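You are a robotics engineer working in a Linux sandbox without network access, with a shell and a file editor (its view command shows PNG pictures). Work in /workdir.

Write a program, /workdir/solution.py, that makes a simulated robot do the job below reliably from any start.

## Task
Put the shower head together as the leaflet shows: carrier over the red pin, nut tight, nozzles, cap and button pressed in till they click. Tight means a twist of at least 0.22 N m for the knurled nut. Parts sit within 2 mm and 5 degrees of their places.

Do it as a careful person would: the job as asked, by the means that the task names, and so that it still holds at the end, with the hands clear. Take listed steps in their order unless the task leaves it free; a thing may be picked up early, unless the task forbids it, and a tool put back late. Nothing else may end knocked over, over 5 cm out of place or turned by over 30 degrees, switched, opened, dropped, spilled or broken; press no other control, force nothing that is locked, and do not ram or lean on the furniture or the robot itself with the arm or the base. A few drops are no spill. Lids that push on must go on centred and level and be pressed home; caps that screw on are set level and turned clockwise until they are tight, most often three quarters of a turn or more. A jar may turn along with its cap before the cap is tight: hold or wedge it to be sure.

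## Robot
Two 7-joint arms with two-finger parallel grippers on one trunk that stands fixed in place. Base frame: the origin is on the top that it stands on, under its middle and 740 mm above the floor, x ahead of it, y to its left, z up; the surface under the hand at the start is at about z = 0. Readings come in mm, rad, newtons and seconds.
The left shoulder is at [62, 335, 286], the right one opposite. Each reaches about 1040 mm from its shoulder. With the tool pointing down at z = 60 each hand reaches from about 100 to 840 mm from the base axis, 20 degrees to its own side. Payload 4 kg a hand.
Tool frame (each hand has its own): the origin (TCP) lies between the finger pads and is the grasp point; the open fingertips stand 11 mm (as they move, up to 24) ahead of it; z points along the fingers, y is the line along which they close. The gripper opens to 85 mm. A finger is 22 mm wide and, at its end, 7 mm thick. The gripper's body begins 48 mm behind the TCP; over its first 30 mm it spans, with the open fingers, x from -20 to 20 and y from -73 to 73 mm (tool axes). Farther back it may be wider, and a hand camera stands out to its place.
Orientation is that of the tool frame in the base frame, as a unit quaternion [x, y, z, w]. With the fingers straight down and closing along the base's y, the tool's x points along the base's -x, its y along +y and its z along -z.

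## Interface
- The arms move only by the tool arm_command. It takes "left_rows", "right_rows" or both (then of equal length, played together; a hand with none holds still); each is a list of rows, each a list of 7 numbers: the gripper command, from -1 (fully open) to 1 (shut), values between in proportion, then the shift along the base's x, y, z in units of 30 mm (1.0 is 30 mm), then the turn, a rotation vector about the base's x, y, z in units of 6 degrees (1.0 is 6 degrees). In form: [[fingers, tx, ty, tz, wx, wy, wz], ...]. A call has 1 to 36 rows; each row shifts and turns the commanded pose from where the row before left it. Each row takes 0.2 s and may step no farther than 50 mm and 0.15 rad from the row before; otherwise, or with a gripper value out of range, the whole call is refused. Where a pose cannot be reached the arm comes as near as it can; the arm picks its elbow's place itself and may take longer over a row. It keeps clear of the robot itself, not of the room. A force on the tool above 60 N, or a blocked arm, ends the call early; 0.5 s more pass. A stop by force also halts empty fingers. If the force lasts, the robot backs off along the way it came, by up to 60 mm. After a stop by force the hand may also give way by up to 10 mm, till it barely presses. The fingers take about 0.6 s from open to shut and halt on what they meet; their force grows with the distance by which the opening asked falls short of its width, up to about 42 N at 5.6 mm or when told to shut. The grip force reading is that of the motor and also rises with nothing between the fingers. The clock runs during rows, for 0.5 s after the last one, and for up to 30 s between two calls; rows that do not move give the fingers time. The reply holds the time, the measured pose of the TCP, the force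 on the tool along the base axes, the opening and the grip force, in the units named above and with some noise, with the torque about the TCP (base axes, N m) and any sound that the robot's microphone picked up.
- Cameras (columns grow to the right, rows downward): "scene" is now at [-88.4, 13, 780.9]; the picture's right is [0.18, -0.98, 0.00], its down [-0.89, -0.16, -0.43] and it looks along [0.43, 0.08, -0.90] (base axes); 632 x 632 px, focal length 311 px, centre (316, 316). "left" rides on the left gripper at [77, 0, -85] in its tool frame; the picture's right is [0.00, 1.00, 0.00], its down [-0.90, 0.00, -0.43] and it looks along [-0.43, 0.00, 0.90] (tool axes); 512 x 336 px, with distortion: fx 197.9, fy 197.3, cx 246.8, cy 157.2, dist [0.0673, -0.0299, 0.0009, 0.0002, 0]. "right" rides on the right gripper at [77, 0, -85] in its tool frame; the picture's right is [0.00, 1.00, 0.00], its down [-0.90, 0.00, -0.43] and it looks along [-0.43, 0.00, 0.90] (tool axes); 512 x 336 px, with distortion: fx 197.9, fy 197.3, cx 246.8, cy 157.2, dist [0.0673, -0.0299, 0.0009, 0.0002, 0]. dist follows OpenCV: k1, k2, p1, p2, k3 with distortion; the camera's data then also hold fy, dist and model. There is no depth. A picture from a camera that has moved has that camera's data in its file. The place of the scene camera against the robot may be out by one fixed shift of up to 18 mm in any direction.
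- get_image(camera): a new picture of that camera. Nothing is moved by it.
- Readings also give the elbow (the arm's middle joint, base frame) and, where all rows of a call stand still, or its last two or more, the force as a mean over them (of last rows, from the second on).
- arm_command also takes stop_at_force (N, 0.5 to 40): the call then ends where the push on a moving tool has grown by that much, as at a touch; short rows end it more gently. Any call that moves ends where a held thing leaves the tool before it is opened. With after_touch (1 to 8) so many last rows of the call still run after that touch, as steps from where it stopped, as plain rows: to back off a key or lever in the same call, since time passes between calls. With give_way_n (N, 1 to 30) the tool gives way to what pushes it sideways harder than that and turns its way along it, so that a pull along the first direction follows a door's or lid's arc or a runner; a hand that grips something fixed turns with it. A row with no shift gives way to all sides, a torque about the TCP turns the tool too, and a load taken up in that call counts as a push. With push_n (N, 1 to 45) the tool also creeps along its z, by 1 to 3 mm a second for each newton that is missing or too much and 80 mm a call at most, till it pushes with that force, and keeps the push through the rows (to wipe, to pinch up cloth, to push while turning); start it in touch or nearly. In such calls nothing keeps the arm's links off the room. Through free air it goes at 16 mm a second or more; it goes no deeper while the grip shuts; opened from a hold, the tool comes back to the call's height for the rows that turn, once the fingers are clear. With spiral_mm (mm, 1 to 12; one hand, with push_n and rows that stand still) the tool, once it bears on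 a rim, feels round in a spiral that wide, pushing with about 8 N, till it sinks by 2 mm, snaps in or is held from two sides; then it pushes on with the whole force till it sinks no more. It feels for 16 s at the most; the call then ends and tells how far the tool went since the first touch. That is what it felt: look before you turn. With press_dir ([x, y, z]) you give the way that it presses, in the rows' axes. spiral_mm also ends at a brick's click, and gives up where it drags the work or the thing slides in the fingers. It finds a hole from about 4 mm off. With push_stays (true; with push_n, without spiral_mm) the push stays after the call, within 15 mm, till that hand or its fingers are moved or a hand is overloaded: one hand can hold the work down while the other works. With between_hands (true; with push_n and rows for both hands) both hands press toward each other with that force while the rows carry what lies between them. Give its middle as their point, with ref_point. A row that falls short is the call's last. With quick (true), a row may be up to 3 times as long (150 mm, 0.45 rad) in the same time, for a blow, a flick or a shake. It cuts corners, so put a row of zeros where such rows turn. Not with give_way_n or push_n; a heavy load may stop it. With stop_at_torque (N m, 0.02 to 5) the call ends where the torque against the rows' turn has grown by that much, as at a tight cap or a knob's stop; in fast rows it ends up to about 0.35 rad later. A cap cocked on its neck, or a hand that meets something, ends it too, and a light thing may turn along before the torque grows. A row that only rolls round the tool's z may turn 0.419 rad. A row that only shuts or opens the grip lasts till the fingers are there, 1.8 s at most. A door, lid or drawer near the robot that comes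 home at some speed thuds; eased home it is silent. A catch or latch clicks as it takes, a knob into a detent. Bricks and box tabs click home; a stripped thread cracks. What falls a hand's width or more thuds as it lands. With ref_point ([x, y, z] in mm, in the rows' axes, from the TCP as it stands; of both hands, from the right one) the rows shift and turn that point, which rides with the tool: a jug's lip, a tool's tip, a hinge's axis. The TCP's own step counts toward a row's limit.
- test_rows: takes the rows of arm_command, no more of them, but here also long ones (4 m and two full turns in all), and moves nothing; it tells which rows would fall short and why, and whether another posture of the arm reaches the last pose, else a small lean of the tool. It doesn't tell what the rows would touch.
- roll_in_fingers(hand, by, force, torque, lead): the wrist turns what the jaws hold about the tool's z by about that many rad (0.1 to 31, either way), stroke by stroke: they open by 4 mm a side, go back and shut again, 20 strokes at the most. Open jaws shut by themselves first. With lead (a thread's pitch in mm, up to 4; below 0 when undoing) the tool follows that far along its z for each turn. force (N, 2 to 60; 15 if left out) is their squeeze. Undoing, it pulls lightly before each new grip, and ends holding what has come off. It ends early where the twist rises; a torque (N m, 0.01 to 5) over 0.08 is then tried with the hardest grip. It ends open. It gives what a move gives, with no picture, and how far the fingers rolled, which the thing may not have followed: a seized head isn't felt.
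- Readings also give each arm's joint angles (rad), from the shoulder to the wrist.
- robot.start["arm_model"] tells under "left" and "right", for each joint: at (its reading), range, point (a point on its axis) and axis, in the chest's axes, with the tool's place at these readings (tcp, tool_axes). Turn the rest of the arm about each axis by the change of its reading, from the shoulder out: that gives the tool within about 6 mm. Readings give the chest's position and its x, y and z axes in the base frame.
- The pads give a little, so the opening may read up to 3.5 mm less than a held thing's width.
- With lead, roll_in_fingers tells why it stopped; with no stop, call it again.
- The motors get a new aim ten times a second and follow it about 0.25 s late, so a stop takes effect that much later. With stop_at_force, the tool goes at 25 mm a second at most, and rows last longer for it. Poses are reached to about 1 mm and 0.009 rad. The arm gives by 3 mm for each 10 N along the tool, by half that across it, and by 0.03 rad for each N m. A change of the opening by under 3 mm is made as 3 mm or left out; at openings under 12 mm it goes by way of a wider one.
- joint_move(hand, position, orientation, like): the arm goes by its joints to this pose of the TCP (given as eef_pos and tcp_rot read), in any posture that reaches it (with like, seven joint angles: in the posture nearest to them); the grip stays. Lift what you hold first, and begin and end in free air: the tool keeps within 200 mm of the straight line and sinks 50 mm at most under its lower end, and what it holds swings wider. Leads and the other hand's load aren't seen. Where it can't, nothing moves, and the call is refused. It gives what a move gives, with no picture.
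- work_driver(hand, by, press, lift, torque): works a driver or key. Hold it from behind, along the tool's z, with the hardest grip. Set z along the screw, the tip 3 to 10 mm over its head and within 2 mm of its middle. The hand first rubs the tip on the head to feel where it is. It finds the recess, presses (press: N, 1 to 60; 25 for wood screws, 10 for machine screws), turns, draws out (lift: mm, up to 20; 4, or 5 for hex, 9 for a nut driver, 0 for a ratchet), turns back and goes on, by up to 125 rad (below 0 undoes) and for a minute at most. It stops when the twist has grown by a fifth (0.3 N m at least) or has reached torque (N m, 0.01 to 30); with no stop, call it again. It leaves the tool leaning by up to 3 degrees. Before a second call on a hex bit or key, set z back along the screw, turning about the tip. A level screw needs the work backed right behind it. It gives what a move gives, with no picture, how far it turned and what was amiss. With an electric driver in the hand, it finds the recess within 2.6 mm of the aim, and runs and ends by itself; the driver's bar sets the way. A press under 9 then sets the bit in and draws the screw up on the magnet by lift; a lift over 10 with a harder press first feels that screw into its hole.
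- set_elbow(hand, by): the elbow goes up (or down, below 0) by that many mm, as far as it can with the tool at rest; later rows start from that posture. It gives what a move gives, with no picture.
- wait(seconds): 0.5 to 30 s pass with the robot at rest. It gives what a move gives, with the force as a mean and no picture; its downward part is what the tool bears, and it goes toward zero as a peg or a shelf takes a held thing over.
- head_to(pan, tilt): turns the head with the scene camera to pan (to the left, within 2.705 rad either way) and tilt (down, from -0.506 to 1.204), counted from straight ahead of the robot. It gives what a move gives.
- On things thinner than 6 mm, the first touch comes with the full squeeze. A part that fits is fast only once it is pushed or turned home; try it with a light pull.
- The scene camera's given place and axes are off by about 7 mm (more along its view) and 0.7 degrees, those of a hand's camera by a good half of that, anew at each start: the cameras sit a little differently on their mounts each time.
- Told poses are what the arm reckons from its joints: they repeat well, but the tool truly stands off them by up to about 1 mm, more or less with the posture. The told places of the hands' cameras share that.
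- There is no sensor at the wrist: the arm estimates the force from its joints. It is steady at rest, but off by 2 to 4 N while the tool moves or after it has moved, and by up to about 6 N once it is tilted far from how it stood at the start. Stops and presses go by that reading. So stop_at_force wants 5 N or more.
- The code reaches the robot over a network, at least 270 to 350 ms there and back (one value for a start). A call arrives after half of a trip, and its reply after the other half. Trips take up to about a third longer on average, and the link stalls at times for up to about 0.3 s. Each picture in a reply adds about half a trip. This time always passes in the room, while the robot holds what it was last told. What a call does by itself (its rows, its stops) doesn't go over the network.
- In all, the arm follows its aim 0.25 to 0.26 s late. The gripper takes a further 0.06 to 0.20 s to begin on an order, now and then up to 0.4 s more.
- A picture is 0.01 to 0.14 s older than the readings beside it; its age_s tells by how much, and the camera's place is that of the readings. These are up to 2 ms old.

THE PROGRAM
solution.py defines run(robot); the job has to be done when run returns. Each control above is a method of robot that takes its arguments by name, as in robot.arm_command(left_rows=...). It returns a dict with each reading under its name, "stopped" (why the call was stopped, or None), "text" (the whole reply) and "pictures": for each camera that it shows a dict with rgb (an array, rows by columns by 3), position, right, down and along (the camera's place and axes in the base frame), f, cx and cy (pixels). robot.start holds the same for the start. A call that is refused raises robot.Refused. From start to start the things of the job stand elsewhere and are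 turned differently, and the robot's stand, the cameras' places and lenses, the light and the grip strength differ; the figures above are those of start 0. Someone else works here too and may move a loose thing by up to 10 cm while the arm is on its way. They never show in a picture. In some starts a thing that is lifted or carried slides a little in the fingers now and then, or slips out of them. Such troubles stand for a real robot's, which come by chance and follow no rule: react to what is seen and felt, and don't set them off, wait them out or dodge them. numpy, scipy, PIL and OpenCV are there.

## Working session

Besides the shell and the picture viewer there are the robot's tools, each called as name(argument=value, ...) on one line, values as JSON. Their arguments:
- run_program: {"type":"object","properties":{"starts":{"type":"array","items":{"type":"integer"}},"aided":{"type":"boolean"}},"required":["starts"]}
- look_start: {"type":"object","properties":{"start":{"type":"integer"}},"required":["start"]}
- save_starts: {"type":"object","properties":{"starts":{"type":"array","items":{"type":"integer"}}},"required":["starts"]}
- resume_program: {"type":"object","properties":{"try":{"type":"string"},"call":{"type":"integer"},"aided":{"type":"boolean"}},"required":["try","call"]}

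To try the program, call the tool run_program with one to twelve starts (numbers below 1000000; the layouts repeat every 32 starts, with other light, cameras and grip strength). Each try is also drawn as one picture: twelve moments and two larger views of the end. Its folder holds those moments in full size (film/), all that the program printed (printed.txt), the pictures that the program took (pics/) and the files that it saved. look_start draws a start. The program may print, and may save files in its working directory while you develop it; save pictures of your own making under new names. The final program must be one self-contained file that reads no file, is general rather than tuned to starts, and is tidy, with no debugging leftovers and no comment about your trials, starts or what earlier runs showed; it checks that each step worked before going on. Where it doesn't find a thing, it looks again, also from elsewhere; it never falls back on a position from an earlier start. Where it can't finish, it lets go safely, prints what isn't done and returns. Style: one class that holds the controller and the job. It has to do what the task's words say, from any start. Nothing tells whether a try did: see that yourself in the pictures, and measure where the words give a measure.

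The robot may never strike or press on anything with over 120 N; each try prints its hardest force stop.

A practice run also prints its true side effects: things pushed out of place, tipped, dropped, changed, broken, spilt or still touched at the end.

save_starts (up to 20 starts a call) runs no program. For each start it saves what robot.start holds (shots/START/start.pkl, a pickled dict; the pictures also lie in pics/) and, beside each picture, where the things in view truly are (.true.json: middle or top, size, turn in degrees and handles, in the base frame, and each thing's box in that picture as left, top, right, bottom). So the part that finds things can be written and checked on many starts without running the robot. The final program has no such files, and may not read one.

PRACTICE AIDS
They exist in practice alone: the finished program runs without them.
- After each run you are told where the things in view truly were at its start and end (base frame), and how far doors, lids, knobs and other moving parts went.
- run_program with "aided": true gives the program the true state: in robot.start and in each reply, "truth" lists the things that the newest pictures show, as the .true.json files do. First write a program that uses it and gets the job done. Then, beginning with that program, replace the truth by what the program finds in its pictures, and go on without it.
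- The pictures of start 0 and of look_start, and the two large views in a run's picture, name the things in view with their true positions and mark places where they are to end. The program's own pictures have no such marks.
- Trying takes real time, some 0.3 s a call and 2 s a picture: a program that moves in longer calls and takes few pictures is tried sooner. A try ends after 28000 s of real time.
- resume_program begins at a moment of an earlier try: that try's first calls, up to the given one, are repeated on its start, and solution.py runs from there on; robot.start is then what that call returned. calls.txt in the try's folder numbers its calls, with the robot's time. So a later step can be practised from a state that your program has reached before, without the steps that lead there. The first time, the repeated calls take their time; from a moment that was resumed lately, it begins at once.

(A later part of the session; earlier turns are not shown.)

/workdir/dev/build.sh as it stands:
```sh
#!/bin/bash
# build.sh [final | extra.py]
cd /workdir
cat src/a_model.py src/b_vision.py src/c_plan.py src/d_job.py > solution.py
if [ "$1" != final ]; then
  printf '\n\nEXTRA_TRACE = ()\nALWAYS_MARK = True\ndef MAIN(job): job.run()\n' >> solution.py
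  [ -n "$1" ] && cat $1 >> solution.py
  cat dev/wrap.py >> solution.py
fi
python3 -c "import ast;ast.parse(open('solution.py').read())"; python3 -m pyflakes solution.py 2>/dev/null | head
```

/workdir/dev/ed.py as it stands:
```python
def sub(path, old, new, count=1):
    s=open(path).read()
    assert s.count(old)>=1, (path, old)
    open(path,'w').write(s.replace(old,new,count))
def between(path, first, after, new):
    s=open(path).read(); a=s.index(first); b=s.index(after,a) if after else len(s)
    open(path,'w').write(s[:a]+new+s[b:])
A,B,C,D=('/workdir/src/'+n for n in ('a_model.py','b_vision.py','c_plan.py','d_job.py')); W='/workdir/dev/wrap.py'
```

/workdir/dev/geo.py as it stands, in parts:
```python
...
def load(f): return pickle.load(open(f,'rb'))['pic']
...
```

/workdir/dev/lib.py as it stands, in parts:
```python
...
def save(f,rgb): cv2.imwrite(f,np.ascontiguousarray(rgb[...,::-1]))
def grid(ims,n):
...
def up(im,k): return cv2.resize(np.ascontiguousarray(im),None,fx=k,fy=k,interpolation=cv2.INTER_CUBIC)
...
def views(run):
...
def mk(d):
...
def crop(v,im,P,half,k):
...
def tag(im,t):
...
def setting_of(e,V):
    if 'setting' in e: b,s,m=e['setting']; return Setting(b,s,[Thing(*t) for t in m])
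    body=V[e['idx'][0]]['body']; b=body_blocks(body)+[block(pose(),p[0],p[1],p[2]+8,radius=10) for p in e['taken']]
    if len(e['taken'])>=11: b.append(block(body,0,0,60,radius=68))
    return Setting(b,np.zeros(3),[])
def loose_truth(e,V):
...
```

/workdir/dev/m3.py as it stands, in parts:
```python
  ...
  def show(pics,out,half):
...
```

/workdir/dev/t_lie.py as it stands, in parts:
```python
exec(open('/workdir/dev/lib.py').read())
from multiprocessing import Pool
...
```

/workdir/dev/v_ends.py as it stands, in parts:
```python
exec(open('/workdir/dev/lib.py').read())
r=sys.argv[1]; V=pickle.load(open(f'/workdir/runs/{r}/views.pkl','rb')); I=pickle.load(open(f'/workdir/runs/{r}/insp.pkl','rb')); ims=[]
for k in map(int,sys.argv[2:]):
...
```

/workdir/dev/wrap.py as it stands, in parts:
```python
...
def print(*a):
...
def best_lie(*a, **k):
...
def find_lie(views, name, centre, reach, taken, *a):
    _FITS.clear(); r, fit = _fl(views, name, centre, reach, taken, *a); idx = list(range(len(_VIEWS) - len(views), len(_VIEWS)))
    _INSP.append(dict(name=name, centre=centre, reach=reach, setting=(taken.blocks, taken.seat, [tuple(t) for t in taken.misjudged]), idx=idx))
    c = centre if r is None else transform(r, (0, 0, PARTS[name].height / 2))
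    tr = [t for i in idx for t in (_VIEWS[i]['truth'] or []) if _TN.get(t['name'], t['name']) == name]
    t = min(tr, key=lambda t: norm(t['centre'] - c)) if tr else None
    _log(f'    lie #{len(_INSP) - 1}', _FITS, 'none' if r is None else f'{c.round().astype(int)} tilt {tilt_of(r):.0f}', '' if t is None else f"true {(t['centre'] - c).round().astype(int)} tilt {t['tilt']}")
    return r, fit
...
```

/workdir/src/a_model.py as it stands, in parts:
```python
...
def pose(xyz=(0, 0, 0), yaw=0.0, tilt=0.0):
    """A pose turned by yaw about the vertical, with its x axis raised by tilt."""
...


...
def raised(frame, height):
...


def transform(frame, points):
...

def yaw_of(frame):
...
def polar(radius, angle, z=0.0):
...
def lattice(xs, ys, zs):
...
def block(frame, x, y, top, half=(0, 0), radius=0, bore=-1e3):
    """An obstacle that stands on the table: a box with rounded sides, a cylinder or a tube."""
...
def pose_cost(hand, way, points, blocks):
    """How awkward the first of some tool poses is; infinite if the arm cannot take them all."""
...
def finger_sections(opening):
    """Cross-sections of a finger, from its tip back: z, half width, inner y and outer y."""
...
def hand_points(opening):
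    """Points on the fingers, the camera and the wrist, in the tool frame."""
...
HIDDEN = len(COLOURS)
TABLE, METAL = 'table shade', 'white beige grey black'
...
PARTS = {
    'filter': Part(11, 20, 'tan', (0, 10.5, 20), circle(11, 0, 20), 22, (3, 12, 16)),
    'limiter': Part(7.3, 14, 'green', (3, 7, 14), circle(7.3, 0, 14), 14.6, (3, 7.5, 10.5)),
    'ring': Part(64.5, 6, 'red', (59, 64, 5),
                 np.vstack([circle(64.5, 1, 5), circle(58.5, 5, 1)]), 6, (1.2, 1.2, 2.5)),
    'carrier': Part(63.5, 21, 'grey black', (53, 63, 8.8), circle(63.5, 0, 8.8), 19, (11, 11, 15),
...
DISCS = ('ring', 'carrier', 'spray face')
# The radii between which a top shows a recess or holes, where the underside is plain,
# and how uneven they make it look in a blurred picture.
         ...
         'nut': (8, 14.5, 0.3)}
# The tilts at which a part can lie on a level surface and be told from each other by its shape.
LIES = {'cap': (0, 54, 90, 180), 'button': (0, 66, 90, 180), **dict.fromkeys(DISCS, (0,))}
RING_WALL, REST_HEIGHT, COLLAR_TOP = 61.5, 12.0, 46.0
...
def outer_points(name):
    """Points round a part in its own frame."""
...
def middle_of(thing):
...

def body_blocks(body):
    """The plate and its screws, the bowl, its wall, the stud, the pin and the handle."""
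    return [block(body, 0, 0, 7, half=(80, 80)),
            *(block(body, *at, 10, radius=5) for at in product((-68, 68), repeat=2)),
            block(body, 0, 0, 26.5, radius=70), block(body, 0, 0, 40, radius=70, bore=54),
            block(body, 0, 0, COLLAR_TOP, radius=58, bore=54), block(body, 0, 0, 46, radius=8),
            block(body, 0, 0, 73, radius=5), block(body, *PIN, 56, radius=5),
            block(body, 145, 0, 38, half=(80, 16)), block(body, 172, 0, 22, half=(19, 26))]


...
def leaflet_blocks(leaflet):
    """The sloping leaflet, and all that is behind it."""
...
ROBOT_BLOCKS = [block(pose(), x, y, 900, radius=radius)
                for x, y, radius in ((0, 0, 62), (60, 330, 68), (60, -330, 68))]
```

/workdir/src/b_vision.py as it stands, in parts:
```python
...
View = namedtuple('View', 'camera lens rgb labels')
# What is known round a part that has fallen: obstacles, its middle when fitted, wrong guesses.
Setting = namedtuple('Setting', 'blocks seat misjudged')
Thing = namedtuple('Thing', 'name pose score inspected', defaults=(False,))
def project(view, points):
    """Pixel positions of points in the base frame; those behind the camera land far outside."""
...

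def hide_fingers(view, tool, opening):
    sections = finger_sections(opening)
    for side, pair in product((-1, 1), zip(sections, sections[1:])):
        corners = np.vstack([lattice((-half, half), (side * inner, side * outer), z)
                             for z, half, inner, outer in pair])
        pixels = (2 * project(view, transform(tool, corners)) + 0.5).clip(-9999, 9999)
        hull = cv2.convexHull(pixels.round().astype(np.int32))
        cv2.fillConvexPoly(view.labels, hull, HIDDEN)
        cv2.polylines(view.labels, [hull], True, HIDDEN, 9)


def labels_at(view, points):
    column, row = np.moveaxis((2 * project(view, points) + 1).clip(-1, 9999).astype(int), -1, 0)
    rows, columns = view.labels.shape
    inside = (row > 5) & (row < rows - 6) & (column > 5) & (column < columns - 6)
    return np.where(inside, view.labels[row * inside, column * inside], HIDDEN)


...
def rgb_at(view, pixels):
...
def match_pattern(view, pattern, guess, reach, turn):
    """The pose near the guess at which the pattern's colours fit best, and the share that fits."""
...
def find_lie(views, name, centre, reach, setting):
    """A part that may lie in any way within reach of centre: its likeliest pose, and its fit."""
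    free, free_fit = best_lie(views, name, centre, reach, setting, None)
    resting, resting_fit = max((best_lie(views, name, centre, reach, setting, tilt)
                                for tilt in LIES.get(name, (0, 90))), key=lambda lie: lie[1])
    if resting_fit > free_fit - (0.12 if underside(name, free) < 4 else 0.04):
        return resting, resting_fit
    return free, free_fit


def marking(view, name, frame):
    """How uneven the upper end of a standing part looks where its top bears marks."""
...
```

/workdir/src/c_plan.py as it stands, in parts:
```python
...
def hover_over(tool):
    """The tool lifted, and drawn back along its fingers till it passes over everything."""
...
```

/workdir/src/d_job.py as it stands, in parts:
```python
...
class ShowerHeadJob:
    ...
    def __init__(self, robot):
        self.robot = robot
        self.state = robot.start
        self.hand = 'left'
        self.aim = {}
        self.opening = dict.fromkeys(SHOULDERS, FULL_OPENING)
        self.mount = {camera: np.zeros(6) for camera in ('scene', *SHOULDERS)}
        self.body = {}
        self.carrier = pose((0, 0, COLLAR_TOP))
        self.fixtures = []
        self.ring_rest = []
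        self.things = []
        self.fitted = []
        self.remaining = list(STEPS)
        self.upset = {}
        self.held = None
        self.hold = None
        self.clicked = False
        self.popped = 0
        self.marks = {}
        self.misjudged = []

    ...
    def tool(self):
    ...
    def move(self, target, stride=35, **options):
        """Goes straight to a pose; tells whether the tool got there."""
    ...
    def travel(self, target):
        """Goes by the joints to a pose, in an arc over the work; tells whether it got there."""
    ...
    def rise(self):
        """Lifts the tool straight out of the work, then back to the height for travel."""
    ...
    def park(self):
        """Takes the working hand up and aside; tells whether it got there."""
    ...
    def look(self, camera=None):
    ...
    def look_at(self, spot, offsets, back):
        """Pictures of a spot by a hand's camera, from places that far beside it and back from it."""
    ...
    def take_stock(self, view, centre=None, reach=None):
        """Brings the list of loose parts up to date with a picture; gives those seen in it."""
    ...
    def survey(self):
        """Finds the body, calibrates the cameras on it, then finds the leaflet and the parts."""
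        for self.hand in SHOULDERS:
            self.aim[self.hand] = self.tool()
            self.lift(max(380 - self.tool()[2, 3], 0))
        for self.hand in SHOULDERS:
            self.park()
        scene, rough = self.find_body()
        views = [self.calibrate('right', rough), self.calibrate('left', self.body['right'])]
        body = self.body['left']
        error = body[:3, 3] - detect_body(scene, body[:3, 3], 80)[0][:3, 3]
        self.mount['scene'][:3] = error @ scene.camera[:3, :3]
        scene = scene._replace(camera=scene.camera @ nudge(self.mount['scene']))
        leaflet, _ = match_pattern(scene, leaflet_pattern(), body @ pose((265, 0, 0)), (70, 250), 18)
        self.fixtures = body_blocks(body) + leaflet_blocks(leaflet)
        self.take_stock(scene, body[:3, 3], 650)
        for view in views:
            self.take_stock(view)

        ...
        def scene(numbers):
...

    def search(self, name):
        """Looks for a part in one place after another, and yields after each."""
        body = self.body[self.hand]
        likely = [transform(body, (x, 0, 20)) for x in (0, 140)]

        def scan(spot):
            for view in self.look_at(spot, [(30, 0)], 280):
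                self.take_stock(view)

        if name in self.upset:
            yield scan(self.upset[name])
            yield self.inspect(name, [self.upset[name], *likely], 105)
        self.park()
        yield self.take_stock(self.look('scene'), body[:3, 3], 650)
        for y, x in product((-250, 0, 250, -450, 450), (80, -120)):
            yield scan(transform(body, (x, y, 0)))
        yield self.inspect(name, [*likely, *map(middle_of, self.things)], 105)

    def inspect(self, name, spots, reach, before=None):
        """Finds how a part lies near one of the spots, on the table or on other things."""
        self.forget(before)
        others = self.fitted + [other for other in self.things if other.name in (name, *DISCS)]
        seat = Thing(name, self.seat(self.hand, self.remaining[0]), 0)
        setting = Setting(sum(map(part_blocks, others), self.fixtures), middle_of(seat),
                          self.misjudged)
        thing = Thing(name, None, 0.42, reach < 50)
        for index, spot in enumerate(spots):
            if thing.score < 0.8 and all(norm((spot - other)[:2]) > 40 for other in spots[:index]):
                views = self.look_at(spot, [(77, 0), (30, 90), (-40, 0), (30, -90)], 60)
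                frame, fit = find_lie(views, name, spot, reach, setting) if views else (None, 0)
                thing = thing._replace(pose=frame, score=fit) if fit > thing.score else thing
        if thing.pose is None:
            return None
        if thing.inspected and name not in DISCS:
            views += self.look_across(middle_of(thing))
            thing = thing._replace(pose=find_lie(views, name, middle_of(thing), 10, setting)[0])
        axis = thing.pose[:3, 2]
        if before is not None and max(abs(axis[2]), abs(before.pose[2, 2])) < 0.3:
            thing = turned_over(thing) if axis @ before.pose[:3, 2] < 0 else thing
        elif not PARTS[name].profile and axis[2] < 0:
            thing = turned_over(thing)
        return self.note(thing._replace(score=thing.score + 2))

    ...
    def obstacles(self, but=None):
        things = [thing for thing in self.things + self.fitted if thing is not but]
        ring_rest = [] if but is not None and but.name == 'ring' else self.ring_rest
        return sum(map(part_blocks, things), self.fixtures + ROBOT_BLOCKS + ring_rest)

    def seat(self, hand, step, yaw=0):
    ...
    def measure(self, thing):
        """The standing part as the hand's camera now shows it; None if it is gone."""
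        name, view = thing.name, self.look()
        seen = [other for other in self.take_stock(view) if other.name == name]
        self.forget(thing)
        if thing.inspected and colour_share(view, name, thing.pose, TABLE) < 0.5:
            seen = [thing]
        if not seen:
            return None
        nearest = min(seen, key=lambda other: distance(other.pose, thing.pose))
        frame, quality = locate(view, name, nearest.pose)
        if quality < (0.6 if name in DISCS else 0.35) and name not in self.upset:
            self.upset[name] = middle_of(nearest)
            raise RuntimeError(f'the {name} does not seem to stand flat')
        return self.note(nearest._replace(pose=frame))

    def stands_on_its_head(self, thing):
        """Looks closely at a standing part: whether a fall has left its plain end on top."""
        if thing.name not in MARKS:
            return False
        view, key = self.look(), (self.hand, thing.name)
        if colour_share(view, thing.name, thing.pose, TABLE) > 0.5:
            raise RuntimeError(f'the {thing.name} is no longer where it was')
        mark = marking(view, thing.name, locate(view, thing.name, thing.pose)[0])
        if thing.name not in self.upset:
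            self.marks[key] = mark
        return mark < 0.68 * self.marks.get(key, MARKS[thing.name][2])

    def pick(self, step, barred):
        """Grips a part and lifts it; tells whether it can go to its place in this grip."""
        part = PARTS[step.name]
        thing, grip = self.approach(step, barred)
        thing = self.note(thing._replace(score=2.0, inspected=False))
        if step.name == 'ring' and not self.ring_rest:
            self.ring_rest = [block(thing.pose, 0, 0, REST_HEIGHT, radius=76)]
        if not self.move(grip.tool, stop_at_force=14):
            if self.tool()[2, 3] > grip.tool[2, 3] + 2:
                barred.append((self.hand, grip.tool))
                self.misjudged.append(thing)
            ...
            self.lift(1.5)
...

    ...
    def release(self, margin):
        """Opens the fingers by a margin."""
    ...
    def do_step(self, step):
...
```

```bash
cd /workdir && python3 - <<'E'
exec(open('dev/ed.py').read())
sub(D,"""        self.ring_rest = []
        self.things = []
""","""        self.ring_rest = []
        self.nooks = []
        self.things = []
""")
sub(D,"""        self.fixtures = body_blocks(body) + leaflet_blocks(leaflet)
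""","""        self.fixtures = body_blocks(body) + leaflet_blocks(leaflet)
        self.nooks = [*transform(body, lattice((0, 140), 0, 20)),
                      *transform(leaflet, lattice(-70, (-150, 0, 150), 0))]
""")
between(D,"    def search(self, name):","    def inspect(",'''    def search(self, name):
        """Looks for a part in one place after another, and yields after each."""
        def scan(spot):
            for view in self.look_at(spot, [(30, 0)], 280):
                self.take_stock(view)

        body = self.body[self.hand]
        fell_at = [self.upset[name]] if name in self.upset else []
        for spot in fell_at:
            yield scan(spot)
            yield self.inspect(name, [spot, *self.nooks[:2]], 105, least_fit=0.6)
        self.park()
        yield self.take_stock(self.look('scene'), body[:3, 3], 650)
        for y, x in product((-250, 0, 250, -450, 450), (80, -120)):
            yield scan(transform(body, (x, y, 0)))
        yield self.inspect(name, [*fell_at, *self.nooks, *map(middle_of, self.things)], 105)

''')
sub(D,"def inspect(self, name, spots, reach, before=None):","def inspect(self, name, spots, reach, before=None, least_fit=0.42):")
sub(D,"thing = Thing(name, None, 0.42, reach < 50)","thing = Thing(name, None, least_fit, reach < 50)")
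sub(D,"""            self.ring_rest = [block(thing.pose, 0, 0, REST_HEIGHT, radius=76)]
""","""            self.ring_rest = [block(thing.pose, 0, 0, REST_HEIGHT, radius=76)]
            self.nooks.append(thing.pose[:3, 3])
""")
E
cat > dev/x_nook.py <<'E'
def MAIN(job):
    rng = np.random.default_rng(int(abs(job.state['left_eef_pos'][0]) * 10) + SEED)
    insert = job.insert; done = set()
    def dropping(step):
        k = len(job.remaining)
        if k in done or step.name not in ONLY or k in (9, 8, 6, 5):
            return insert(step)
        done.add(k); part = PARTS[step.name]; where = (job.tool() @ job.hold)[:3, 3]
        kind = ONLY[step.name]; L = job.nooks[2:5]; along = (L[2] - L[0]) / 300; ahead = np.cross(along, (0, 0, 1))
        for _ in range(200):
            if kind == 'leaflet': spot = L[1] + along * rng.uniform(-200, 200) + ahead * (70 - part.radius - 4)
            elif kind == 'rest': spot = job.nooks[5] * (1, 1, 0) + polar(rng.uniform(20, 60), rng.uniform(0, 360))
            elif kind == 'plate': spot = transform(job.body[job.hand], (-82 - part.radius, rng.uniform(-70, 70), 0))
            elif kind == 'handle': spot = transform(job.body[job.hand], (rng.uniform(95, 140), rng.choice([-1, 1]) * (18 + part.radius), 0))
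            else:
                t = job.things[rng.integers(len(job.things))]; spot = t.pose[:3, 3] * (1, 1, 0) + polar(PARTS[t.name].radius + part.radius + 3, rng.uniform(0, 360))
            T = pose(spot + (0, 0, 14 if kind in ('rest', 'thing') else 5), rng.uniform(0, 360)) @ inv(job.hold)
            if pose_cost(job.hand, [T, hover_over(T)], hand_points(part.width + 7), job.obstacles()) < 60 and job.travel(hover_over(T)): break
        else: return insert(step)
        job.move(raised(T, 20)); job.move(T, stop_at_force=10); name = job.held; job.release(6); job.rise()
        job.upset[name] = where
        raise RuntimeError('DROP ' + kind)
    job.insert = dropping
    job.survey()
    while job.remaining:
        try: job.do_step(job.remaining[0])
        except RuntimeError as e:
            print('GAVE UP', e)
            if job.remaining[0].name in ('carrier', 'spray face'): break
        job.remaining.pop(0)
    job.park()
E
(echo "SEED=0; ONLY={'filter':'thing','limiter':'plate','rain nozzle':'leaflet','jet nozzle':'handle','nut':'rest','cap':'leaflet','button':'rest'}"; cat dev/x_nook.py) > /tmp/x.py; dev/build.sh /tmp/x.py
```

```text
(no output)
```

run_program(starts=[2,12], aided=true)

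```text
start 2: the program ran to its end; ended at 3044 s after 1273 calls; force stops 0; side effects: none; picture: runs/028_start2/film.png
truly, at the start (base frame, mm): water filter middle [503.0, 64.0, 10.0], turned -94.0 degrees; sealing ring middle [454.0, 209.0, 15.0], turned -95.0 degrees; nozzle carrier middle [228.0, 324.0, 11.0], turned 157.0 degrees; spray face middle [458.0, 376.0, 14.0], turned -5.0 degrees; rain nozzle middle [248.0, -154.0, 9.0], turned 30.0 degrees; jet nozzle middle [431.0, 84.0, 9.0], turned -95.0 degrees; rain nozzle middle [194.0, 21.0, 9.0], turned -44.0 degrees; jet nozzle middle [530.0, -267.0, 9.0], turned 97.0 degrees; rain nozzle middle [208.0, -355.0, 9.0], turned -17.0 degrees; jet nozzle middle [159.0, -311.0, 9.0], turned 140.0 degrees; knurled nut middle [262.0, -420.0, 6.0], turned -94.0 degrees; trim cap middle [394.0, -182.0, 7.0], turned -78.0 degrees; mode button middle [249.0, -249.0, 8.0], turned 148.0 degrees; ring rest middle [454.0, 209.0, 6.0], turned -95.0 degrees; leaflet middle [663.0, 68.0, 133.0], turned -87.0 degrees
truly, at the end (base frame, mm): spray face middle [315.0, 0.0, 54.0], turned -90.0 degrees; rain nozzle middle [280.0, 21.0, 58.0], turned -15.0 degrees; jet nozzle middle [314.0, 41.0, 58.0], turned -97.0 degrees; rain nozzle middle [349.0, 21.0, 58.0], turned -155.0 degrees; rain nozzle middle [315.0, -39.0, 58.0], turned 89.0 degrees; knurled nut middle [315.0, 0.0, 74.0], turned -61.0 degrees; trim cap middle [315.0, 0.0, 81.0], turned -154.0 degrees; mode button middle [480.0, 208.0, 8.0], turned 100.0 degrees
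[137s c48] filter: DROP thing
[245s c101] limiter: DROP plate
[439s c205] rain nozzle: DROP leaflet
[689s c309] rain nozzle: it slipped out of the fingers
[847s c386] rain nozzle: the rain nozzle is no longer where it was
[973s c452] jet nozzle: the jet nozzle did not go into its place
[1285s c606] nut: it slipped out of the fingers
[1363s c637] nut: it slipped out of the fingers
[1458s c676] nut: DROP rest
[1948s c863] cap: DROP leaflet
[2246s c991] button: DROP rest
[2380s c1047] button: the button cannot be reached
[2562s c1109] button: the fingers did not get the button
[2647s c1138] button: the fingers did not get the button
[2700s c1160] button: the button cannot be reached
[2882s c1222] button: the fingers did not get the button
[2964s c1251] button: the fingers did not get the button
[3020s c1272] button: the button cannot be reached
[3020s c1272] GAVE UP the button could not be fitted
sim 3044s calls 1273 pics 348 cpu 520s

start 12: the program ran to its end; ended at 3465 s after 1516 calls; force stops 0; side effects: none; picture: runs/028_start12/film.png
truly, at the start (base frame, mm): water filter middle [598.0, 105.0, 10.0], turned 145.0 degrees; flow limiter middle [591.0, 160.0, 7.0], turned 147.0 degrees; sealing ring middle [334.0, 78.0, 15.0], turned -4.0 degrees; nozzle carrier middle [445.0, -216.0, 11.0], turned 114.0 degrees; spray face middle [193.0, -142.0, 14.0], turned 159.0 degrees; rain nozzle middle [664.0, -51.0, 9.0], turned 91.0 degrees; jet nozzle middle [443.0, 79.0, 9.0], turned -65.0 degrees; rain nozzle middle [640.0, 61.0, 9.0], turned -73.0 degrees; jet nozzle middle [819.0, 84.0, 9.0], turned -130.0 degrees; rain nozzle middle [711.0, 40.0, 9.0], turned 24.0 degrees; jet nozzle middle [797.0, 39.0, 9.0], turned 51.0 degrees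; knurled nut middle [630.0, -139.0, 6.0], turned -121.0 degrees; trim cap middle [896.0, 85.0, 7.0], turned -6.0 degrees; mode button middle [676.0, 135.0, 8.0], turned 83.0 degrees; leaflet middle [529.0, 305.0, 133.0], turned -4.0 degrees; ring rest middle [334.0, 78.0, 6.0], turned -4.0 degrees
truly, at the end (base frame, mm): nozzle carrier middle [500.0, -35.0, 57.0], turned -1.0 degrees; spray face middle [499.0, -35.0, 54.0], turned -120.0 degrees; rain nozzle middle [365.0, 208.0, 9.0], turned -38.0 degrees; jet nozzle middle [520.0, -70.0, 58.0], turned -36.0 degrees; rain nozzle middle [480.0, -70.0, 58.0], turned -134.0 degrees; jet nozzle middle [460.0, -35.0, 58.0], turned 164.0 degrees; rain nozzle middle [480.0, 0.0, 58.0], turned 16.0 degrees; jet nozzle middle [520.0, -1.0, 58.0], turned 43.0 degrees; knurled nut middle [500.0, -35.0, 74.0], turned -146.0 degrees; trim cap middle [500.0, -35.0, 82.0], turned -74.0 degrees; mode button middle [337.0, 49.0, 8.0], turned -10.0 degrees
[125s c47] filter: DROP thing
[1058s c454] limiter: DROP plate
[1242s c550] rain nozzle: DROP leaflet
[1614s c725] rain nozzle: the rain nozzle is no longer where it was
[1693s c761] rain nozzle: the rain nozzle is no longer where it was
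[1768s c796] rain nozzle: the rain nozzle is no longer where it was
[1842s c831] rain nozzle: the rain nozzle is no longer where it was
[1917s c866] rain nozzle: the rain nozzle is no longer where it was
[1991s c901] rain nozzle: the rain nozzle is no longer where it was
[2068s c936] rain nozzle: the rain nozzle is no longer where it was
[2147s c971] rain nozzle: the rain nozzle is no longer where it was
[2147s c971] GAVE UP the rain nozzle could not be fitted
[2336s c1074] spray face: it slipped out of the fingers
[2415s c1122] nut: DROP rest
[2797s c1258] cap: DROP leaflet
[3085s c1376] button: DROP rest
[3204s c1417] button: the fingers did not get the button
[3248s c1433] button: the fingers did not get the button
[3290s c1449] button: the fingers did not get the button
[3333s c1465] button: the fingers did not get the button
[3371s c1481] button: the fingers did not get the button
[3411s c1497] button: the fingers did not get the button
[3453s c1513] button: the fingers did not get the button
[3456s c1515] GAVE UP the button could not be fitted
sim 3464s calls 1516 pics 394 cpu 539s
```

```bash
cd /workdir && W=560 python3 dev/summ.py 028_ | sed -e 's/\] \[#[0-9]*/,/g'
```

```text
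== 028_start12
filt <DROP thing> [#0 1.03 z10 t0/0, 1.03 z10 t0/0] PUT [#2 1.02 z10 t0/0, 0.98 z10 t0/0] PUT [#4 0.95 z11 t90/90, 0.93 z11 t90/90] PUT [#6 1.00 z10 t0/180, 0.99 z10 t0/180] mark0.019/180 PUT [#8 0.95 z11 t90/90, 0.93 z11 t90/90] PUT [#10 1.02 z10 t0/0, 1.01 z10 t0/0] PUT [#12 0.99 z11 t90/90, 0.94 z11 t90/90] PUT [#14 1.03 z10 t0/180, 1.03 z10 t0/180] mark0.021/180 PUT [#16 0.98 z11 t90/90, 0.97 z11 t90/90] PUT [#18 1.04 z10 t0/0, 1.04 z10 t0/0]
limi <DROP plate> [#20 0.94 z7 t0/0, 0.91 z7 t0/0]
rain <DROP leaflet> [#22 0.69 z23 t108/0 e14, 0.14, 0.29, 0.81 z7 t172/0] REF [#26 0.79 z7 t7/0] PUT [#27 0.65 z28 t90/0 e19, 0.13, 0.29, 1.02 z8 t0/0, 1.03 z8 t0/0] snap
rain [#32 0.97 z8 t0/0, 1.00 z8 t0/0] snap
rain [#34 0.23] <rain nozzle is no longer where it was> [#35 0.11, 0.58 z73 t120/0 e15, 0.60 z77 t90/0 e19, 0.23] <rain nozzle is no longer where it was> [#39 0.12, 0.58 z73 t59/0 e15, 0.60 z77 t90/0 e19, 0.24] <rain nozzle is no longer where it was> [#43 0.12, 0.57 z73 t120/0 e15, 0.60 z77 t90/0 e19, 0.24] <rain nozzle is no longer where it was> [#47 0.12, 0.58 z73 t61/0 e15, 0.59 z77 t90/0 e19, 0.23] <rain nozzle is no longer where it was> [#51 0.12, 0.58 z73 t120/0 e15, 0.60 z77 t90
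jet PUT z5.7 SPIRAL snap
jet z5.9 SPIRAL snap
spra LEFT <it slipped out of the fingers> [#63 0.97 z14 t0/0]
nut <DROP rest> [#64 0.54 z67 t135/22 e156, 0.77 z10 t31/22, 0.81 z18 t90/22 e6, 0.85 z12 t23/22, 0.84 z12 t26/22] PUT [#69 0.93 z6 t0/0, 0.93 z6 t0/0] roll15.8 roll2.51T
cap PUT <DROP leaflet> [#71 0.42, 0.52 z67 t59/0 e234, 0.75 z15 t90/0 e8, 0.84 z7 t0/0, 0.84 z7 t0/0] PUT [#76 0.78 z7 t0/0, 0.74 z7 t0/0] PRE snap
butt <DROP rest> [#78 0.06, 0.72 z11 t66/0 e46, 0.82 z11 t66/0 e80, 0.73 z10 t90/0 e79, 0.72 z10 t90/0 e80] <fingers did not get the button> [#83 0.74 z11 t66/0 e88, 0.75 z11 t66/0 e89] <fingers did not get the button> [#85 0.72 z10 t90/0 e91, 0.71 z10 t90/0 e91] <fingers did not get the button> [#87 0.70 z10 t90/0 e82, 0.69 z10 t90/0 e83] <fingers did not get the button> [#89 0.73 z10 t90/0 e94, 0.73 z10 t90/0 e94] <fingers did not get the button> [#91 0.73 z10 t90/0 e92, 0.73 z10 t90/0 e92] <fingers did not 
== 028_start2
filt <DROP thing> [#0 0.95 z10 t0/0, 0.95 z10 t0/0]
limi <DROP plate> [#2 0.35, 0.90 z7 t0/0, 0.95 z7 t0/0, 0.94 z7 t0/0]
carr TRUE[-1.2,0.2,4.8,0.0]
rain <DROP leaflet> [#6 0.12, 0.12, 0.36, 0.87 z8 t0/0, 0.93 z8 t0/0] PUT [#11 0.76 z8 t0/0, 0.84 z8 t0/0] LEFT <it slipped out of the fingers> [#13 0.97 z8 t0/0, 0.98 z8 t0/0] snap
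rain [#15 0.98 z8 t0/0, 0.98 z8 t0/0] snap
rain [#17 0.20] <rain nozzle is no longer where it was> [#18 1.02 z8 t0/0, 1.02 z8 t0/0] snap
jet z6.5 SPIRAL z4.3 <jet nozzle did not go into its place> PUT [#20 1.01 z8 t0/0, 1.00 z8 t0/0] z4.9 SPIRAL snap
jet [#22 1.02 z8 t0/0, 1.01 z8 t0/0] PUT [#24 1.00 z8 t0/0] REF REF REF REF REF [#25 0.99 z8 t0/0] snap
nut PUT thud LEFT <it slipped out of the fingers> [#26 0.90 z6 t0/0, 0.90 z6 t0/0] LEFT <it slipped out of the fingers> [#28 0.91 z6 t0/0, 0.91 z6 t0/0] <DROP rest> [#30 0.00, 0.50 z65 t75/28 e261, 0.43, 0.00, 0.51 z66 t107/28 e261, 0.41, 0.47 z53 t63/28 e230, 0.55 z51 t64/28 e275, 0.84 z13 t28/28, 0.85 z14 t152/28, 0.83 z14 t150/28] PUT [#41 0.96 z6 t0/0, 0.94 z6 t0/0] roll16.4 roll2.49T
cap <DROP leaflet> [#43 0.30, 0.52 z65 t102/0 e162, 0.57 z61 t134/0 e150, 0.79 z7 t0/0, 0.80 z7 t0/0] PUT [#48 0.79 z7 t0/0, 0.78 z7 t0/0] PRE snap
butt <DROP rest> [#50 0.00, 0.02, 0.00, 0.93 z8 t0/0, 0.92 z8 t0/0] <button cannot be reached> [#55 0.00, 0.02, 0.00, 0.91 z11 t66/0 e3, 0.90 z10 t90/0] <fingers did not get the button> [#60 0.90 z11 t66/0 e3, 0.90 z10 t90/0] <fingers did not get the button> [#62 0.92 z8 t0/0, 0.91 z8 t0/0] <button cannot be reached> [#64 0.00, 0.02, 0.00, 0.90 z11 t66/0 e3, 0.90 z11 t66/0 e3] <fingers did not get the button> [#69 0.90 z11 t66/0 e3, 0.90 z11 t66/0 e3] <fingers did not get the butt
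```

```bash
cd /workdir && awk '/DROP thing/,/^do_step limiter/' runs/028_start12/log.txt | grep -E "^(pick|put_down|insert)|stop_at_force|lie #|seen" | cut -c1-120 | head -44; echo; awk '/rain nozzle: DROP/,/no longer/' runs/028_start12/log.txt | grep -E "^(do_step|put_down|insert|PRINT)|stop_at_force|lie #|seen" | cut -c1-150 | head -60; python3 - <<'E'
import json,glob
for f in sorted(glob.glob('/workdir/shots/*/pics/*scene.true.json'))[:6]:
    d=json.load(open(f)); d=d if isinstance(d,list) else d.get('things',d)
    for t in d:
        if t['name']=='ring rest': print(t)
E
```

```text
pick filter
    seen ring(335,78) carr(445,-216) jet (442,78) limi(591,159) rain(640,60) butt(676,134) filt(702,155) known 14
    lie #0 [1.02, 1.03, 0.82] [702 153  10] tilt 0 true [0 1 0] tilt 0
    lie #1 [1.03, 1.03, 0.81] [702 153  10] tilt 0 true [0 1 0] tilt 0
    seen limi(591,158) butt(677,135) filt(702,155) jet (798,37) jet (820,83) cap(900,85) known 14
  c67 175s l arm_c {'stop_at_force': 14} [ 701.5  152.1   28.2 -104.7    8.2] F [0 2 0] w 35.0    err [-0.3 -0.1 -0.5]
put_down
  c76 191s l arm_c {'stop_at_force': 10} [320.9 -67.8  27.9 -81.8   7.9] F [0 2 1] w 22.0    err [ 0.4 -0.1  0.1]
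pick filter
    lie #2 [1.01, 1.02, 0.82] [321 -66  10] tilt 0 true [-1  0  0] tilt 0
    lie #3 [0.97, 0.98, 0.8] [321 -66  10] tilt 0 true [-1  0  0] tilt 0
    seen ring(335,76) spra(193,-142) filt(321,-66) jet (444,79) known 14
  c111 271s l arm_c {'stop_at_force': 14} [323.9 -71.3  29.  -60.2  30. ] F [2 1 1] w 35.7    err [ 0.1  0.1 -0.2]
put_down
  c120 292s l arm_c {'stop_at_force': 10} [ 330.2 -140.2   21.8 -121.8   60.1] F [-1  3 -1] w 22.0    err [-0.2 -0.4  0.
pick filter
    lie #4 [0.95, 0.8, 0.95] [ 321 -157   11] tilt 90 true [0 1 0] tilt 90
    lie #5 [0.92, 0.81, 0.93] [ 321 -157   11] tilt 90 true [0 1 0] tilt 90
  c149 356s l arm_c {'stop_at_force': 14} [ 317.  -161.8   28.8 -123.2   30.1] F [0 1 1] w 35.3    err [-0.6 -0.3 -0.1]
put_down
  c158 375s l arm_c {'stop_at_force': 10} [ 301.8 -201.4   21.6 -127.2   60.1] F [-1  2 -1] w 22.0    err [0.7 0.4 0.2]
pick filter
    lie #6 [1.0, 1.0, 0.82] [ 295 -216   10] tilt 0 true [-1  1  0] tilt 180
    lie #7 [0.98, 0.99, 0.81] [ 295 -216   10] tilt 0 true [-1  1  0] tilt 180
    seen spra(195,-144) filt(294,-215) known 14
  c193 452s l arm_c {'stop_at_force': 14} [ 300.2 -215.3   28.3   -0.2   29.9] F [0 1 0] w 35.7    err [-0.3  0.3 -0.9]
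put_down
  c202 474s l arm_c {'stop_at_force': 10} [ 306.5  -56.5   21.6 -149.6   59.8] F [ 0  0 -1] w 21.7    err [0.1 0.2 0.2]
pick filter
    lie #8 [0.88, 0.81, 0.95] [290 -63  11] tilt 90 true [0 0 0] tilt 90
    lie #9 [0.92, 0.82, 0.93] [290 -63  11] tilt 90 true [0 0 0] tilt 90
  c231 548s l arm_c {'stop_at_force': 14} [ 284.9  -66.    29.2 -151.8   30.1] F [0 0 1] w 35.0    err [-0.1  0.2  0. ]
put_down
  c239 565s l arm_c {'stop_at_force': 10} [ 244.9    1.4   24.8 -153.3   45.1] F [0 2 0] w 22.0    err [0.  0.1 0. ]
pick filter
    lie #10 [1.02, 1.02, 0.8] [232  -5  10] tilt 0 true [0 0 0] tilt 0
    lie #11 [1.01, 1.01, 0.79] [232  -5  10] tilt 0 true [0 0 0] tilt 0
    seen spra(194,-143) ring(334,77) filt(232,-4) known 14
  c268 632s l arm_c {'stop_at_force': 14} [235.3  -9.7  29.  -59.8  30. ] F [ 1  0 -1] w 35.7    err [-0.   0.6 -0.2]
put_down
  c278 653s l arm_c {'stop_at_force': 10} [ 291.  -227.1   21.6  -93.3   59.9] F [-2  1 -1] w 21.7    err [-0.3 -0.3  0.
pick filter
    lie #12 [0.99, 0.81, 0.95] [ 289 -247   11] tilt 90 true [0 0 0] tilt 90
    lie #13 [0.94, 0.82, 0.93] [ 289 -247   11] tilt 90 true [0 0 0] tilt 90

PRINT rain nozzle: DROP leaflet
    seen jet (442,80) nut(631,-138) rain(640,62) butt(675,136) rain(711,41) known 9
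    lie #22 [0.69, 0.55, 0.58] [713  39  23] tilt 108 true [ -2   1 -14] tilt 0
    lie #23 [0.14, 0.1, 0.12] [565   1  18] tilt 90 true [75 60 -9] tilt 0
    lie #24 [0.29, 0.27, 0.28] [495 121  49] tilt 90 true [-130   87  -40] tilt 0
    lie #25 [0.81, 0.65, 0.62] [711  40   7] tilt 172 true [0 0 2] tilt 0
    lie #26 [0.79, 0.63, 0.58] [711  40   7] tilt 7 true [0 0 2] tilt 0
  c602 1355s l arm_c {'stop_at_force': 14} [711.1  39.4  27.5 -23.8   2.4] F [1 0 0] w 35.3    err [-0.5  0.4 -0.1]
put_down
  c610 1370s l arm_c {'stop_at_force': 10} [ 348.2 -124.5   28.6  -32.4    8. ] F [ 0 -1  1] w 22.0    err [-0.4  0.5  0.1]
    seen rain(349,-126) jet (442,79) nut(630,-138) rain(639,62) butt(675,136) known 9
    lie #27 [0.65, 0.52, 0.56] [642  58  28] tilt 90 true [ -2   3 -19] tilt 0
    lie #28 [0.13, 0.1, 0.12] [565   3  18] tilt 90 true [75 58 -9] tilt 0
    lie #29 [0.29, 0.26, 0.28] [495 121  49] tilt 90 true [-130   87  -40] tilt 0
    seen spra(192,-142) rain(350,-127) jet (444,78) nut(626,-140) rain(640,59) butt(676,134) jet (796,37) jet (817,83) rain(890,81) known 9
    lie #30 [1.01, 1.02, 0.82] [ 350 -125    8] tilt 0 true [ 0 -1  0] tilt 0
    lie #31 [1.02, 1.03, 0.82] [ 350 -125    8] tilt 0 true [ 0 -1  0] tilt 0
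    seen spra(193,-142) rain(350,-126) known 9
  c667 1505s r arm_c {'stop_at_force': 14} [ 349.9 -124.8   32.1   30.     0.1] F [-1  0  2] w 35.0    err [-0.3  0.5 -0.3]
insert rain nozzle
  c674 1516s r arm_c {'stop_at_force': 11} [479.9   0.6  82.1  30.    0.1] F [ 0 -1  2] w 21.7    err [-0.4  0.6  1.6]
do_step rain nozzle
    lie #32 [0.97, 0.95, 0.79] [640  61   8] tilt 0 true [0 0 0] tilt 0
    lie #33 [1.0, 1.0, 0.83] [640  61   8] tilt 0 true [0 0 0] tilt 0
    seen nut(631,-139) rain(640,61) known 8
  c704 1578s r arm_c {'stop_at_force': 14} [639.9  61.4  33.1  30.1   0.1] F [0 0 1] w 35.7    err [-0.4 -0.1  0.7]
insert rain nozzle
  c711 1590s r arm_c {'stop_at_force': 11} [480.3 -69.6  83.6 -30.    0.2] F [ 2 -1  4] w 21.7    err [ 0.2 -0.5  1.7]
do_step rain nozzle
    lie #34 [0.23, 0.2, 0.21] [904  86  11] tilt 90 true [-424  -86   47] tilt 0
PRINT rain nozzle: the rain nozzle is no longer where it was
{'name': 'ring rest', 'centre': [440.0, 237.0, 6.0], 'size': [80.0, 130.0, 12.0], 'yaw': -98.0, 'tilt': 0, 'foot_top_z': [0.0, 12.0], 'box': [256, 240, 297, 283]}
{'name': 'ring rest', 'centre': [398.0, 277.0, 6.0], 'size': [80.0, 130.0, 12.0], 'yaw': -128.0, 'tilt': 0, 'foot_top_z': [0.0, 12.0], 'box': [277, 262, 321, 296]}
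{'name': 'ring rest', 'centre': [450.0, 266.0, 6.0], 'size': [80.0, 130.0, 12.0], 'yaw': -102.0, 'tilt': 0, 'foot_top_z': [0.0, 12.0], 'box': [259, 222, 298, 261]}
{'name': 'ring rest', 'centre': [334.0, 78.0, 6.0], 'size': [80.0, 130.0, 12.0], 'yaw': -4.0, 'tilt': 0, 'foot_top_z': [0.0, 12.0], 'box': [272, 334, 316, 361]}
{'name': 'ring rest', 'centre': [462.0, 221.0, 6.0], 'size': [80.0, 130.0, 12.0], 'yaw': -92.0, 'tilt': 0, 'foot_top_z': [0.0, 12.0], 'box': [244, 220, 279, 260]}
```

```bash
cd /workdir && grep -E "mark filter" runs/02[4-8]_*/log.txt | sed 's/runs.//; s/.log.txt: *mark filter//' | tr '\n' ';'; python3 - <<'E'
exec(open('/workdir/dev/lib.py').read())
import re
ims=[]
for r in ('028_start12','028_start2','026_start5','026_start1'):
    V=pickle.load(open(f'runs/{r}/views.pkl','rb')); log=open(f'runs/{r}/log.txt').read().split('\n')
    i=log.index('do_step ring'); k=int(re.search(r'#(\d+)',[l for l in log[i:] if ' look ' in l][0]).group(1))
    v=mk(V[k]); t=[t for t in V[k]['truth'] if t['name']=='sealing ring'][0]; print(r,[ (t['centre'],t['yaw']) for t in V[k]['truth'] if t['name'] in('sealing ring','ring rest')])
    F=pose((*t['centre'][:2],12),t['yaw']); s=np.arange(-80,80,0.7)
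    P=transform(F,lattice(s,s,0)).reshape(len(s),len(s),3); ims.append((rgb_at(v,project(v,P))*255).astype(np.uint8))
V=pickle.load(open(f'runs/028_start12/views.pkl','rb')); row=[]
for d in V:
    if d.get('mark') and d['mark'][0]=='filter':
        v=mk(d); F=d['mark'][1]; row.append(tag(crop(v,up((v.rgb*255).astype(np.uint8),3),transform(F,(0,0,20)),24,3),'%.3f'%marking(v,'filter',F)))
a=grid(ims,4); b=grid(row,len(row)); save('v/a.png',grid([a,b],1)[:a.shape[0]+b.shape[0]])
E
```

```text
025_start0 0.348 0;025_start0 0.288 0;025_start5 0.259 0;025_start5 0.249 0;026_start1 0.167 0;026_start12 0.320 0;026_start15 0.224 0;026_start37 0.294 0;026_start5 0.246 0;026_start7 0.288 0;027_start2 0.203 0;027_start2 0.251 0;027_start5 0.256 0;027_start5 0.186 0;028_start12 0.323 0;028_start12 0.156 0;028_start12 0.019 180;028_start12 0.175 0;028_start12 0.021 180;028_start12 0.228 0;028_start2 0.202 0;028_start2 0.211 0;028_start12 [([334.0, 78.0, 15.0], -4.0), ([334.0, 78.0, 6.0], -4.0)]
028_start2 [([454.0, 209.0, 15.0], -95.0), ([454.0, 209.0, 6.0], -95.0)]
026_start5 [([763.0, -105.0, 15.0], 180.0), ([763.0, -105.0, 6.0], 180.0)]
026_start1 [([782.0, -100.0, 15.0], -175.0), ([782.0, -100.0, 6.0], -175.0)]
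```

View /workdir/v/a.png

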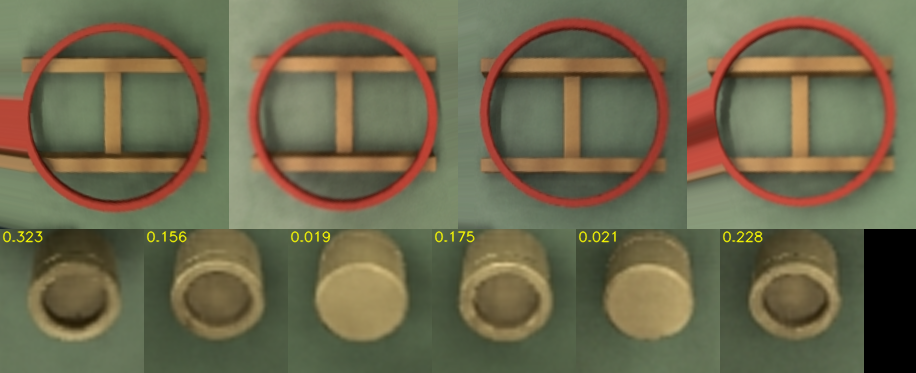

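```bash
cd /workdir && python3 - <<'E'
import glob,re,collections
D=collections.defaultdict(list)
for f in sorted(glob.glob('runs/02[3-8]_*/log.txt')):
    L=open(f).read().split('\n'); cam=None; d=collections.defaultdict(list)
    for l in L:
        m=re.match(r' +c\d+ look (\w+)',l)
        if m: cam=m[1]
        m=re.match(r' +mark (.*) (\d\.\d+) ?(\d*)$',l)
        if m: d[m[1],cam[0]].append(m[2][1:]+('' if m[3]=='0' else 'U' if m[3]=='180' else '?'))
    for k,v in d.items(): D[k[0]].append(f.split('/')[1].replace('_start','s')[1:]+k[1]+':'+','.join(v))
for k,v in D.items(): print(k,' '.join(v))
E
```

```text
filter 23s0l:.343 23s11l:.226,.026U 23s7l:.291 25s0l:.348 25s0r:.288 25s5l:.259,.249 26s1r:.167 26s12l:.320 26s15l:.224 26s37l:.294 26s5l:.246 26s7l:.288 27s2l:.203,.251 27s5l:.256,.186 28s12l:.323,.156,.019U,.175 28s12r:.021U,.228 28s2l:.202,.211
rain nozzle 23s0l:.172 23s0r:.010U 23s11l:.072,.014U 23s7r:.043,.014U 25s0l:.159,.163,.160,.168,.175 25s5l:.082,.073,.076,.082,.076,.076,.073,.075,.069,.012U 26s1l:.127,.143,.137 26s12l:.102 26s12r:.107,.110 26s15l:.147 26s15r:.079,.073 26s37l:.123,.122,.125 26s5l:.074,.078,.072 26s7r:.037,.045,.035 27s2r:.147,.146 27s2l:.050,.045,.051 27s5l:.082,.076,.079,.076,.075 28s12r:.102,.101,.112 28s2r:.154,.146,.134 28s2l:.048,.047
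jet nozzle 23s0r:.050,.018U 23s11l:.054,.047? 23s7r:.029,.014U 25s0l:.105,.114,.107,.120 25s5l:.059,.054,.056,.055,.054,.055,.056,.054,.054,.009U,.053,.060,.053,.055,.053,.052,.055 26s1l:.091,.097,.096 26s12r:.071 26s12l:.081,.083 26s15r:.064,.063,.052 26s37l:.084,.088,.090 26s5l:.054,.057,.056 26s7r:.030,.029,.030 27s2l:.037,.035,.034 27s2r:.093,.094 27s5l:.054,.012U,.052,.060,.058,.018U,.052 28s12l:.078,.072,.079 28s2l:.040,.036 28s2r:.096,.096
nut 23s0r:.484,.020U 23s11l:.548 23s11r:.030U 25s0l:.596,.563 25s5r:.360,.352 26s1r:.407 26s12r:.516 26s15l:.381 26s37r:.362 26s5r:.369 26s7l:.568 27s2r:.647 27s5l:.516,.385 28s12r:.524,.473 28s2r:.620,.610 28s2l:.459
```

```bash
cd /workdir && python3 - <<'E'
exec(open('dev/ed.py').read())
# marks
between(A,"# The radii between which a top shows","# The tilts at which a part can lie","""# The radii between which a top shows a recess or holes, and how uneven they make it look in a
# blurred picture; the underside of such a part is plain.
MARKS = {'filter': (5, 9, 0.25), 'rain nozzle': (5, 8.5, 0.035), 'jet nozzle': (3.5, 6.6, 0.032),
         'nut': (8, 14.5, 0.45)}
PLAIN = 0.016
""")
sub(D,"""            self.marks[key] = mark
        return mark < 0.68 * self.marks.get(key, MARKS[thing.name][2])
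""","""            self.marks[key] = mark
            return False
        return mark < np.sqrt(PLAIN * self.marks.get(key, MARKS[thing.name][2]))
""")
# ring rest
sub(A,'''def body_blocks(body):''','''def rest_pattern():
    """Where the long bars of the ring's rest, an H of wood, and the table between them show."""
    bars = lattice((-38, -32, 32, 38), np.arange(-40, 41, 5), REST_HEIGHT)
    between = lattice((-18, 0, 18), (-45, -30, 30, 45), 0)
    return [(bars, 'wood tan orange', 3), (between, TABLE, 1)]


def rest_blocks(rest):
    return [block(rest, x, 0, REST_HEIGHT, half=half)
            for x, half in ((-35, (5, 65)), (0, (30, 5)), (35, (5, 65)))]


def body_blocks(body):''')
sub(D,"""        ring_rest = [] if but is not None and but.name == 'ring' else self.ring_rest
        return sum(map(part_blocks, things), self.fixtures + ROBOT_BLOCKS + ring_rest)
""","""        return sum(map(part_blocks, things), self.fixtures + self.ring_rest + ROBOT_BLOCKS)
""")
sub(D,"""        if step.name == 'ring' and not self.ring_rest:
            self.ring_rest = [block(thing.pose, 0, 0, REST_HEIGHT, radius=76)]
            self.nooks.append(thing.pose[:3, 3])
""","")
sub(D,"""            raise RuntimeError(f'the {name} does not seem to stand flat')
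""","""            raise RuntimeError(f'the {name} does not seem to stand flat')
        if frame[2, 3] > 1 and not self.ring_rest:
            rest, _ = match_pattern(view, rest_pattern(), raised(frame, -REST_HEIGHT), (6, 6), 90)
            self.ring_rest = rest_blocks(rest)
            self.nooks.append(rest[:3, 3])
""")
# masking twins
between(B,"def hide_fingers(","def labels_at(",'''def hide(view, corners):
    """Marks what lies within some corners as unseen."""
    pixels = (2 * project(view, corners) + 0.5).clip(-9999, 9999)
    hull = cv2.convexHull(pixels.round().astype(np.int32))
    cv2.fillConvexPoly(view.labels, hull, HIDDEN)
    cv2.polylines(view.labels, [hull], True, HIDDEN, 9)


def hide_fingers(view, tool, opening):
    sections = finger_sections(opening)
    for side, pair in product((-1, 1), zip(sections, sections[1:])):
        corners = [lattice((-half, half), (side * inner, side * outer), z)
                   for z, half, inner, outer in pair]
        hide(view, transform(tool, np.vstack(corners)))


''')
sub(B,'''# What is known round a part that has fallen: obstacles, its middle when fitted, wrong guesses.
Setting = namedtuple('Setting', 'blocks seat misjudged')''','''# What is known round a part that has fallen: obstacles, its middle when fitted, other parts of
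# its kind, and guesses that have proved wrong.
Setting = namedtuple('Setting', 'blocks seat twins misjudged')''')
sub(B,'''    free, free_fit = best_lie(views''','''    for view, twin in product(views, setting.twins):
        hide(view, transform(twin.pose, outer_points(name)))
    free, free_fit = best_lie(views''')
sub(D,"""        setting = Setting(sum(map(part_blocks, others), self.fixtures), middle_of(seat),
                          self.misjudged)
""","""        setting = Setting(sum(map(part_blocks, others), self.fixtures + self.ring_rest),
                          middle_of(seat), [other for other in others if other.name == name],
                          self.misjudged)
""")
sub(D,"""            yield self.inspect(name, [spot, *self.nooks[:2]], 105, least_fit=0.6)
""","""            if not self.misjudged:
                yield self.inspect(name, [spot, *self.nooks[:2]], 105, least_fit=0.6)
""")
sub(D,"""        if thing.pose is None:
            return None
""","""        if thing.pose is None:
            self.misjudged += [before] * (before is not None)
            return None
""")
sub('dev/wrap.py',"setting=(taken.blocks, taken.seat, [tuple(t) for t in taken.misjudged])","setting=(taken.blocks, taken.seat, [tuple(t) for t in taken.misjudged]), twins=[tuple(t) for t in taken.twins]")
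sub('dev/lib.py',"return Setting(b,s,[Thing(*t) for t in m])","return Setting(b,s,[Thing(*t) for t in e.get('twins',[])],[Thing(*t) for t in m])")
sub('dev/lib.py',"return Setting(b,np.zeros(3),[])","return Setting(b,np.zeros(3),[],[])")
E
cat > dev/t_rest.py <<'E'
exec(open('/workdir/dev/lib.py').read())
import re
for r in sorted(glob.glob('runs/02[2-8]_*')):
    try: V=pickle.load(open(f'{r}/views.pkl','rb')); log=open(f'{r}/log.txt').read().split('\n'); i=log.index('do_step ring')
    except Exception as e: continue
    k=int(re.search(r'#(\d+)',[l for l in log[i:] if ' look ' in l][0]).group(1))
    v=mk(V[k]); t=[t for t in V[k]['truth'] or [] if t['name']=='ring rest']
    if not t: continue
    t=t[0]; F,s=match_pattern(v,rest_pattern(),pose((*t['centre'][:2],0),17),(6,6),90)
    print(r[5:],(F[:2,3]-t['centre'][:2]).round(1),round((yaw_of(F)-t['yaw']+90)%180-90,1),round(s,2),end='; ')
E
python3 dev/t_rest.py
```

```text
022_start11 [-3.8 -2.1] -3.0 1.0; 022_start12 [-0.8 -3.3] -5.0 1.0; 022_start15 [-1.4 -0.2] -3.0 0.99; 022_start39 [-3.5 -1. ] -3.0 1.0; 022_start5 [-3.2 -1. ] -1.0 1.0; 022_start7 [-3.4 -1.9] -1.0 1.0; 025_start0 [-3.1 -1.6] -1.0 1.0; 025_start5 [-2.  -2.1] -3.0 1.0; 026_start1 [-2.1  0.4] -2.0 1.0; 026_start12 [-0.8 -2.8] -5.0 1.0; 026_start15 [-0.8  1.1] -4.0 0.99; 026_start37 [-1.3 -2.1] -3.0 1.0; 026_start5 [-1.3 -2.8] -5.0 1.0; 026_start7 [-5.  -0.3] -3.0 1.0; 027_start2 [-4.3  0.1] -4.0 1.0; 027_start5 [-2.1 -2.4] -3.0 1.0; 028_start12 [-0.2 -3.7] -5.0 1.0; 028_start2 [-4.2  0.4] -4.0 1.0; 
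```

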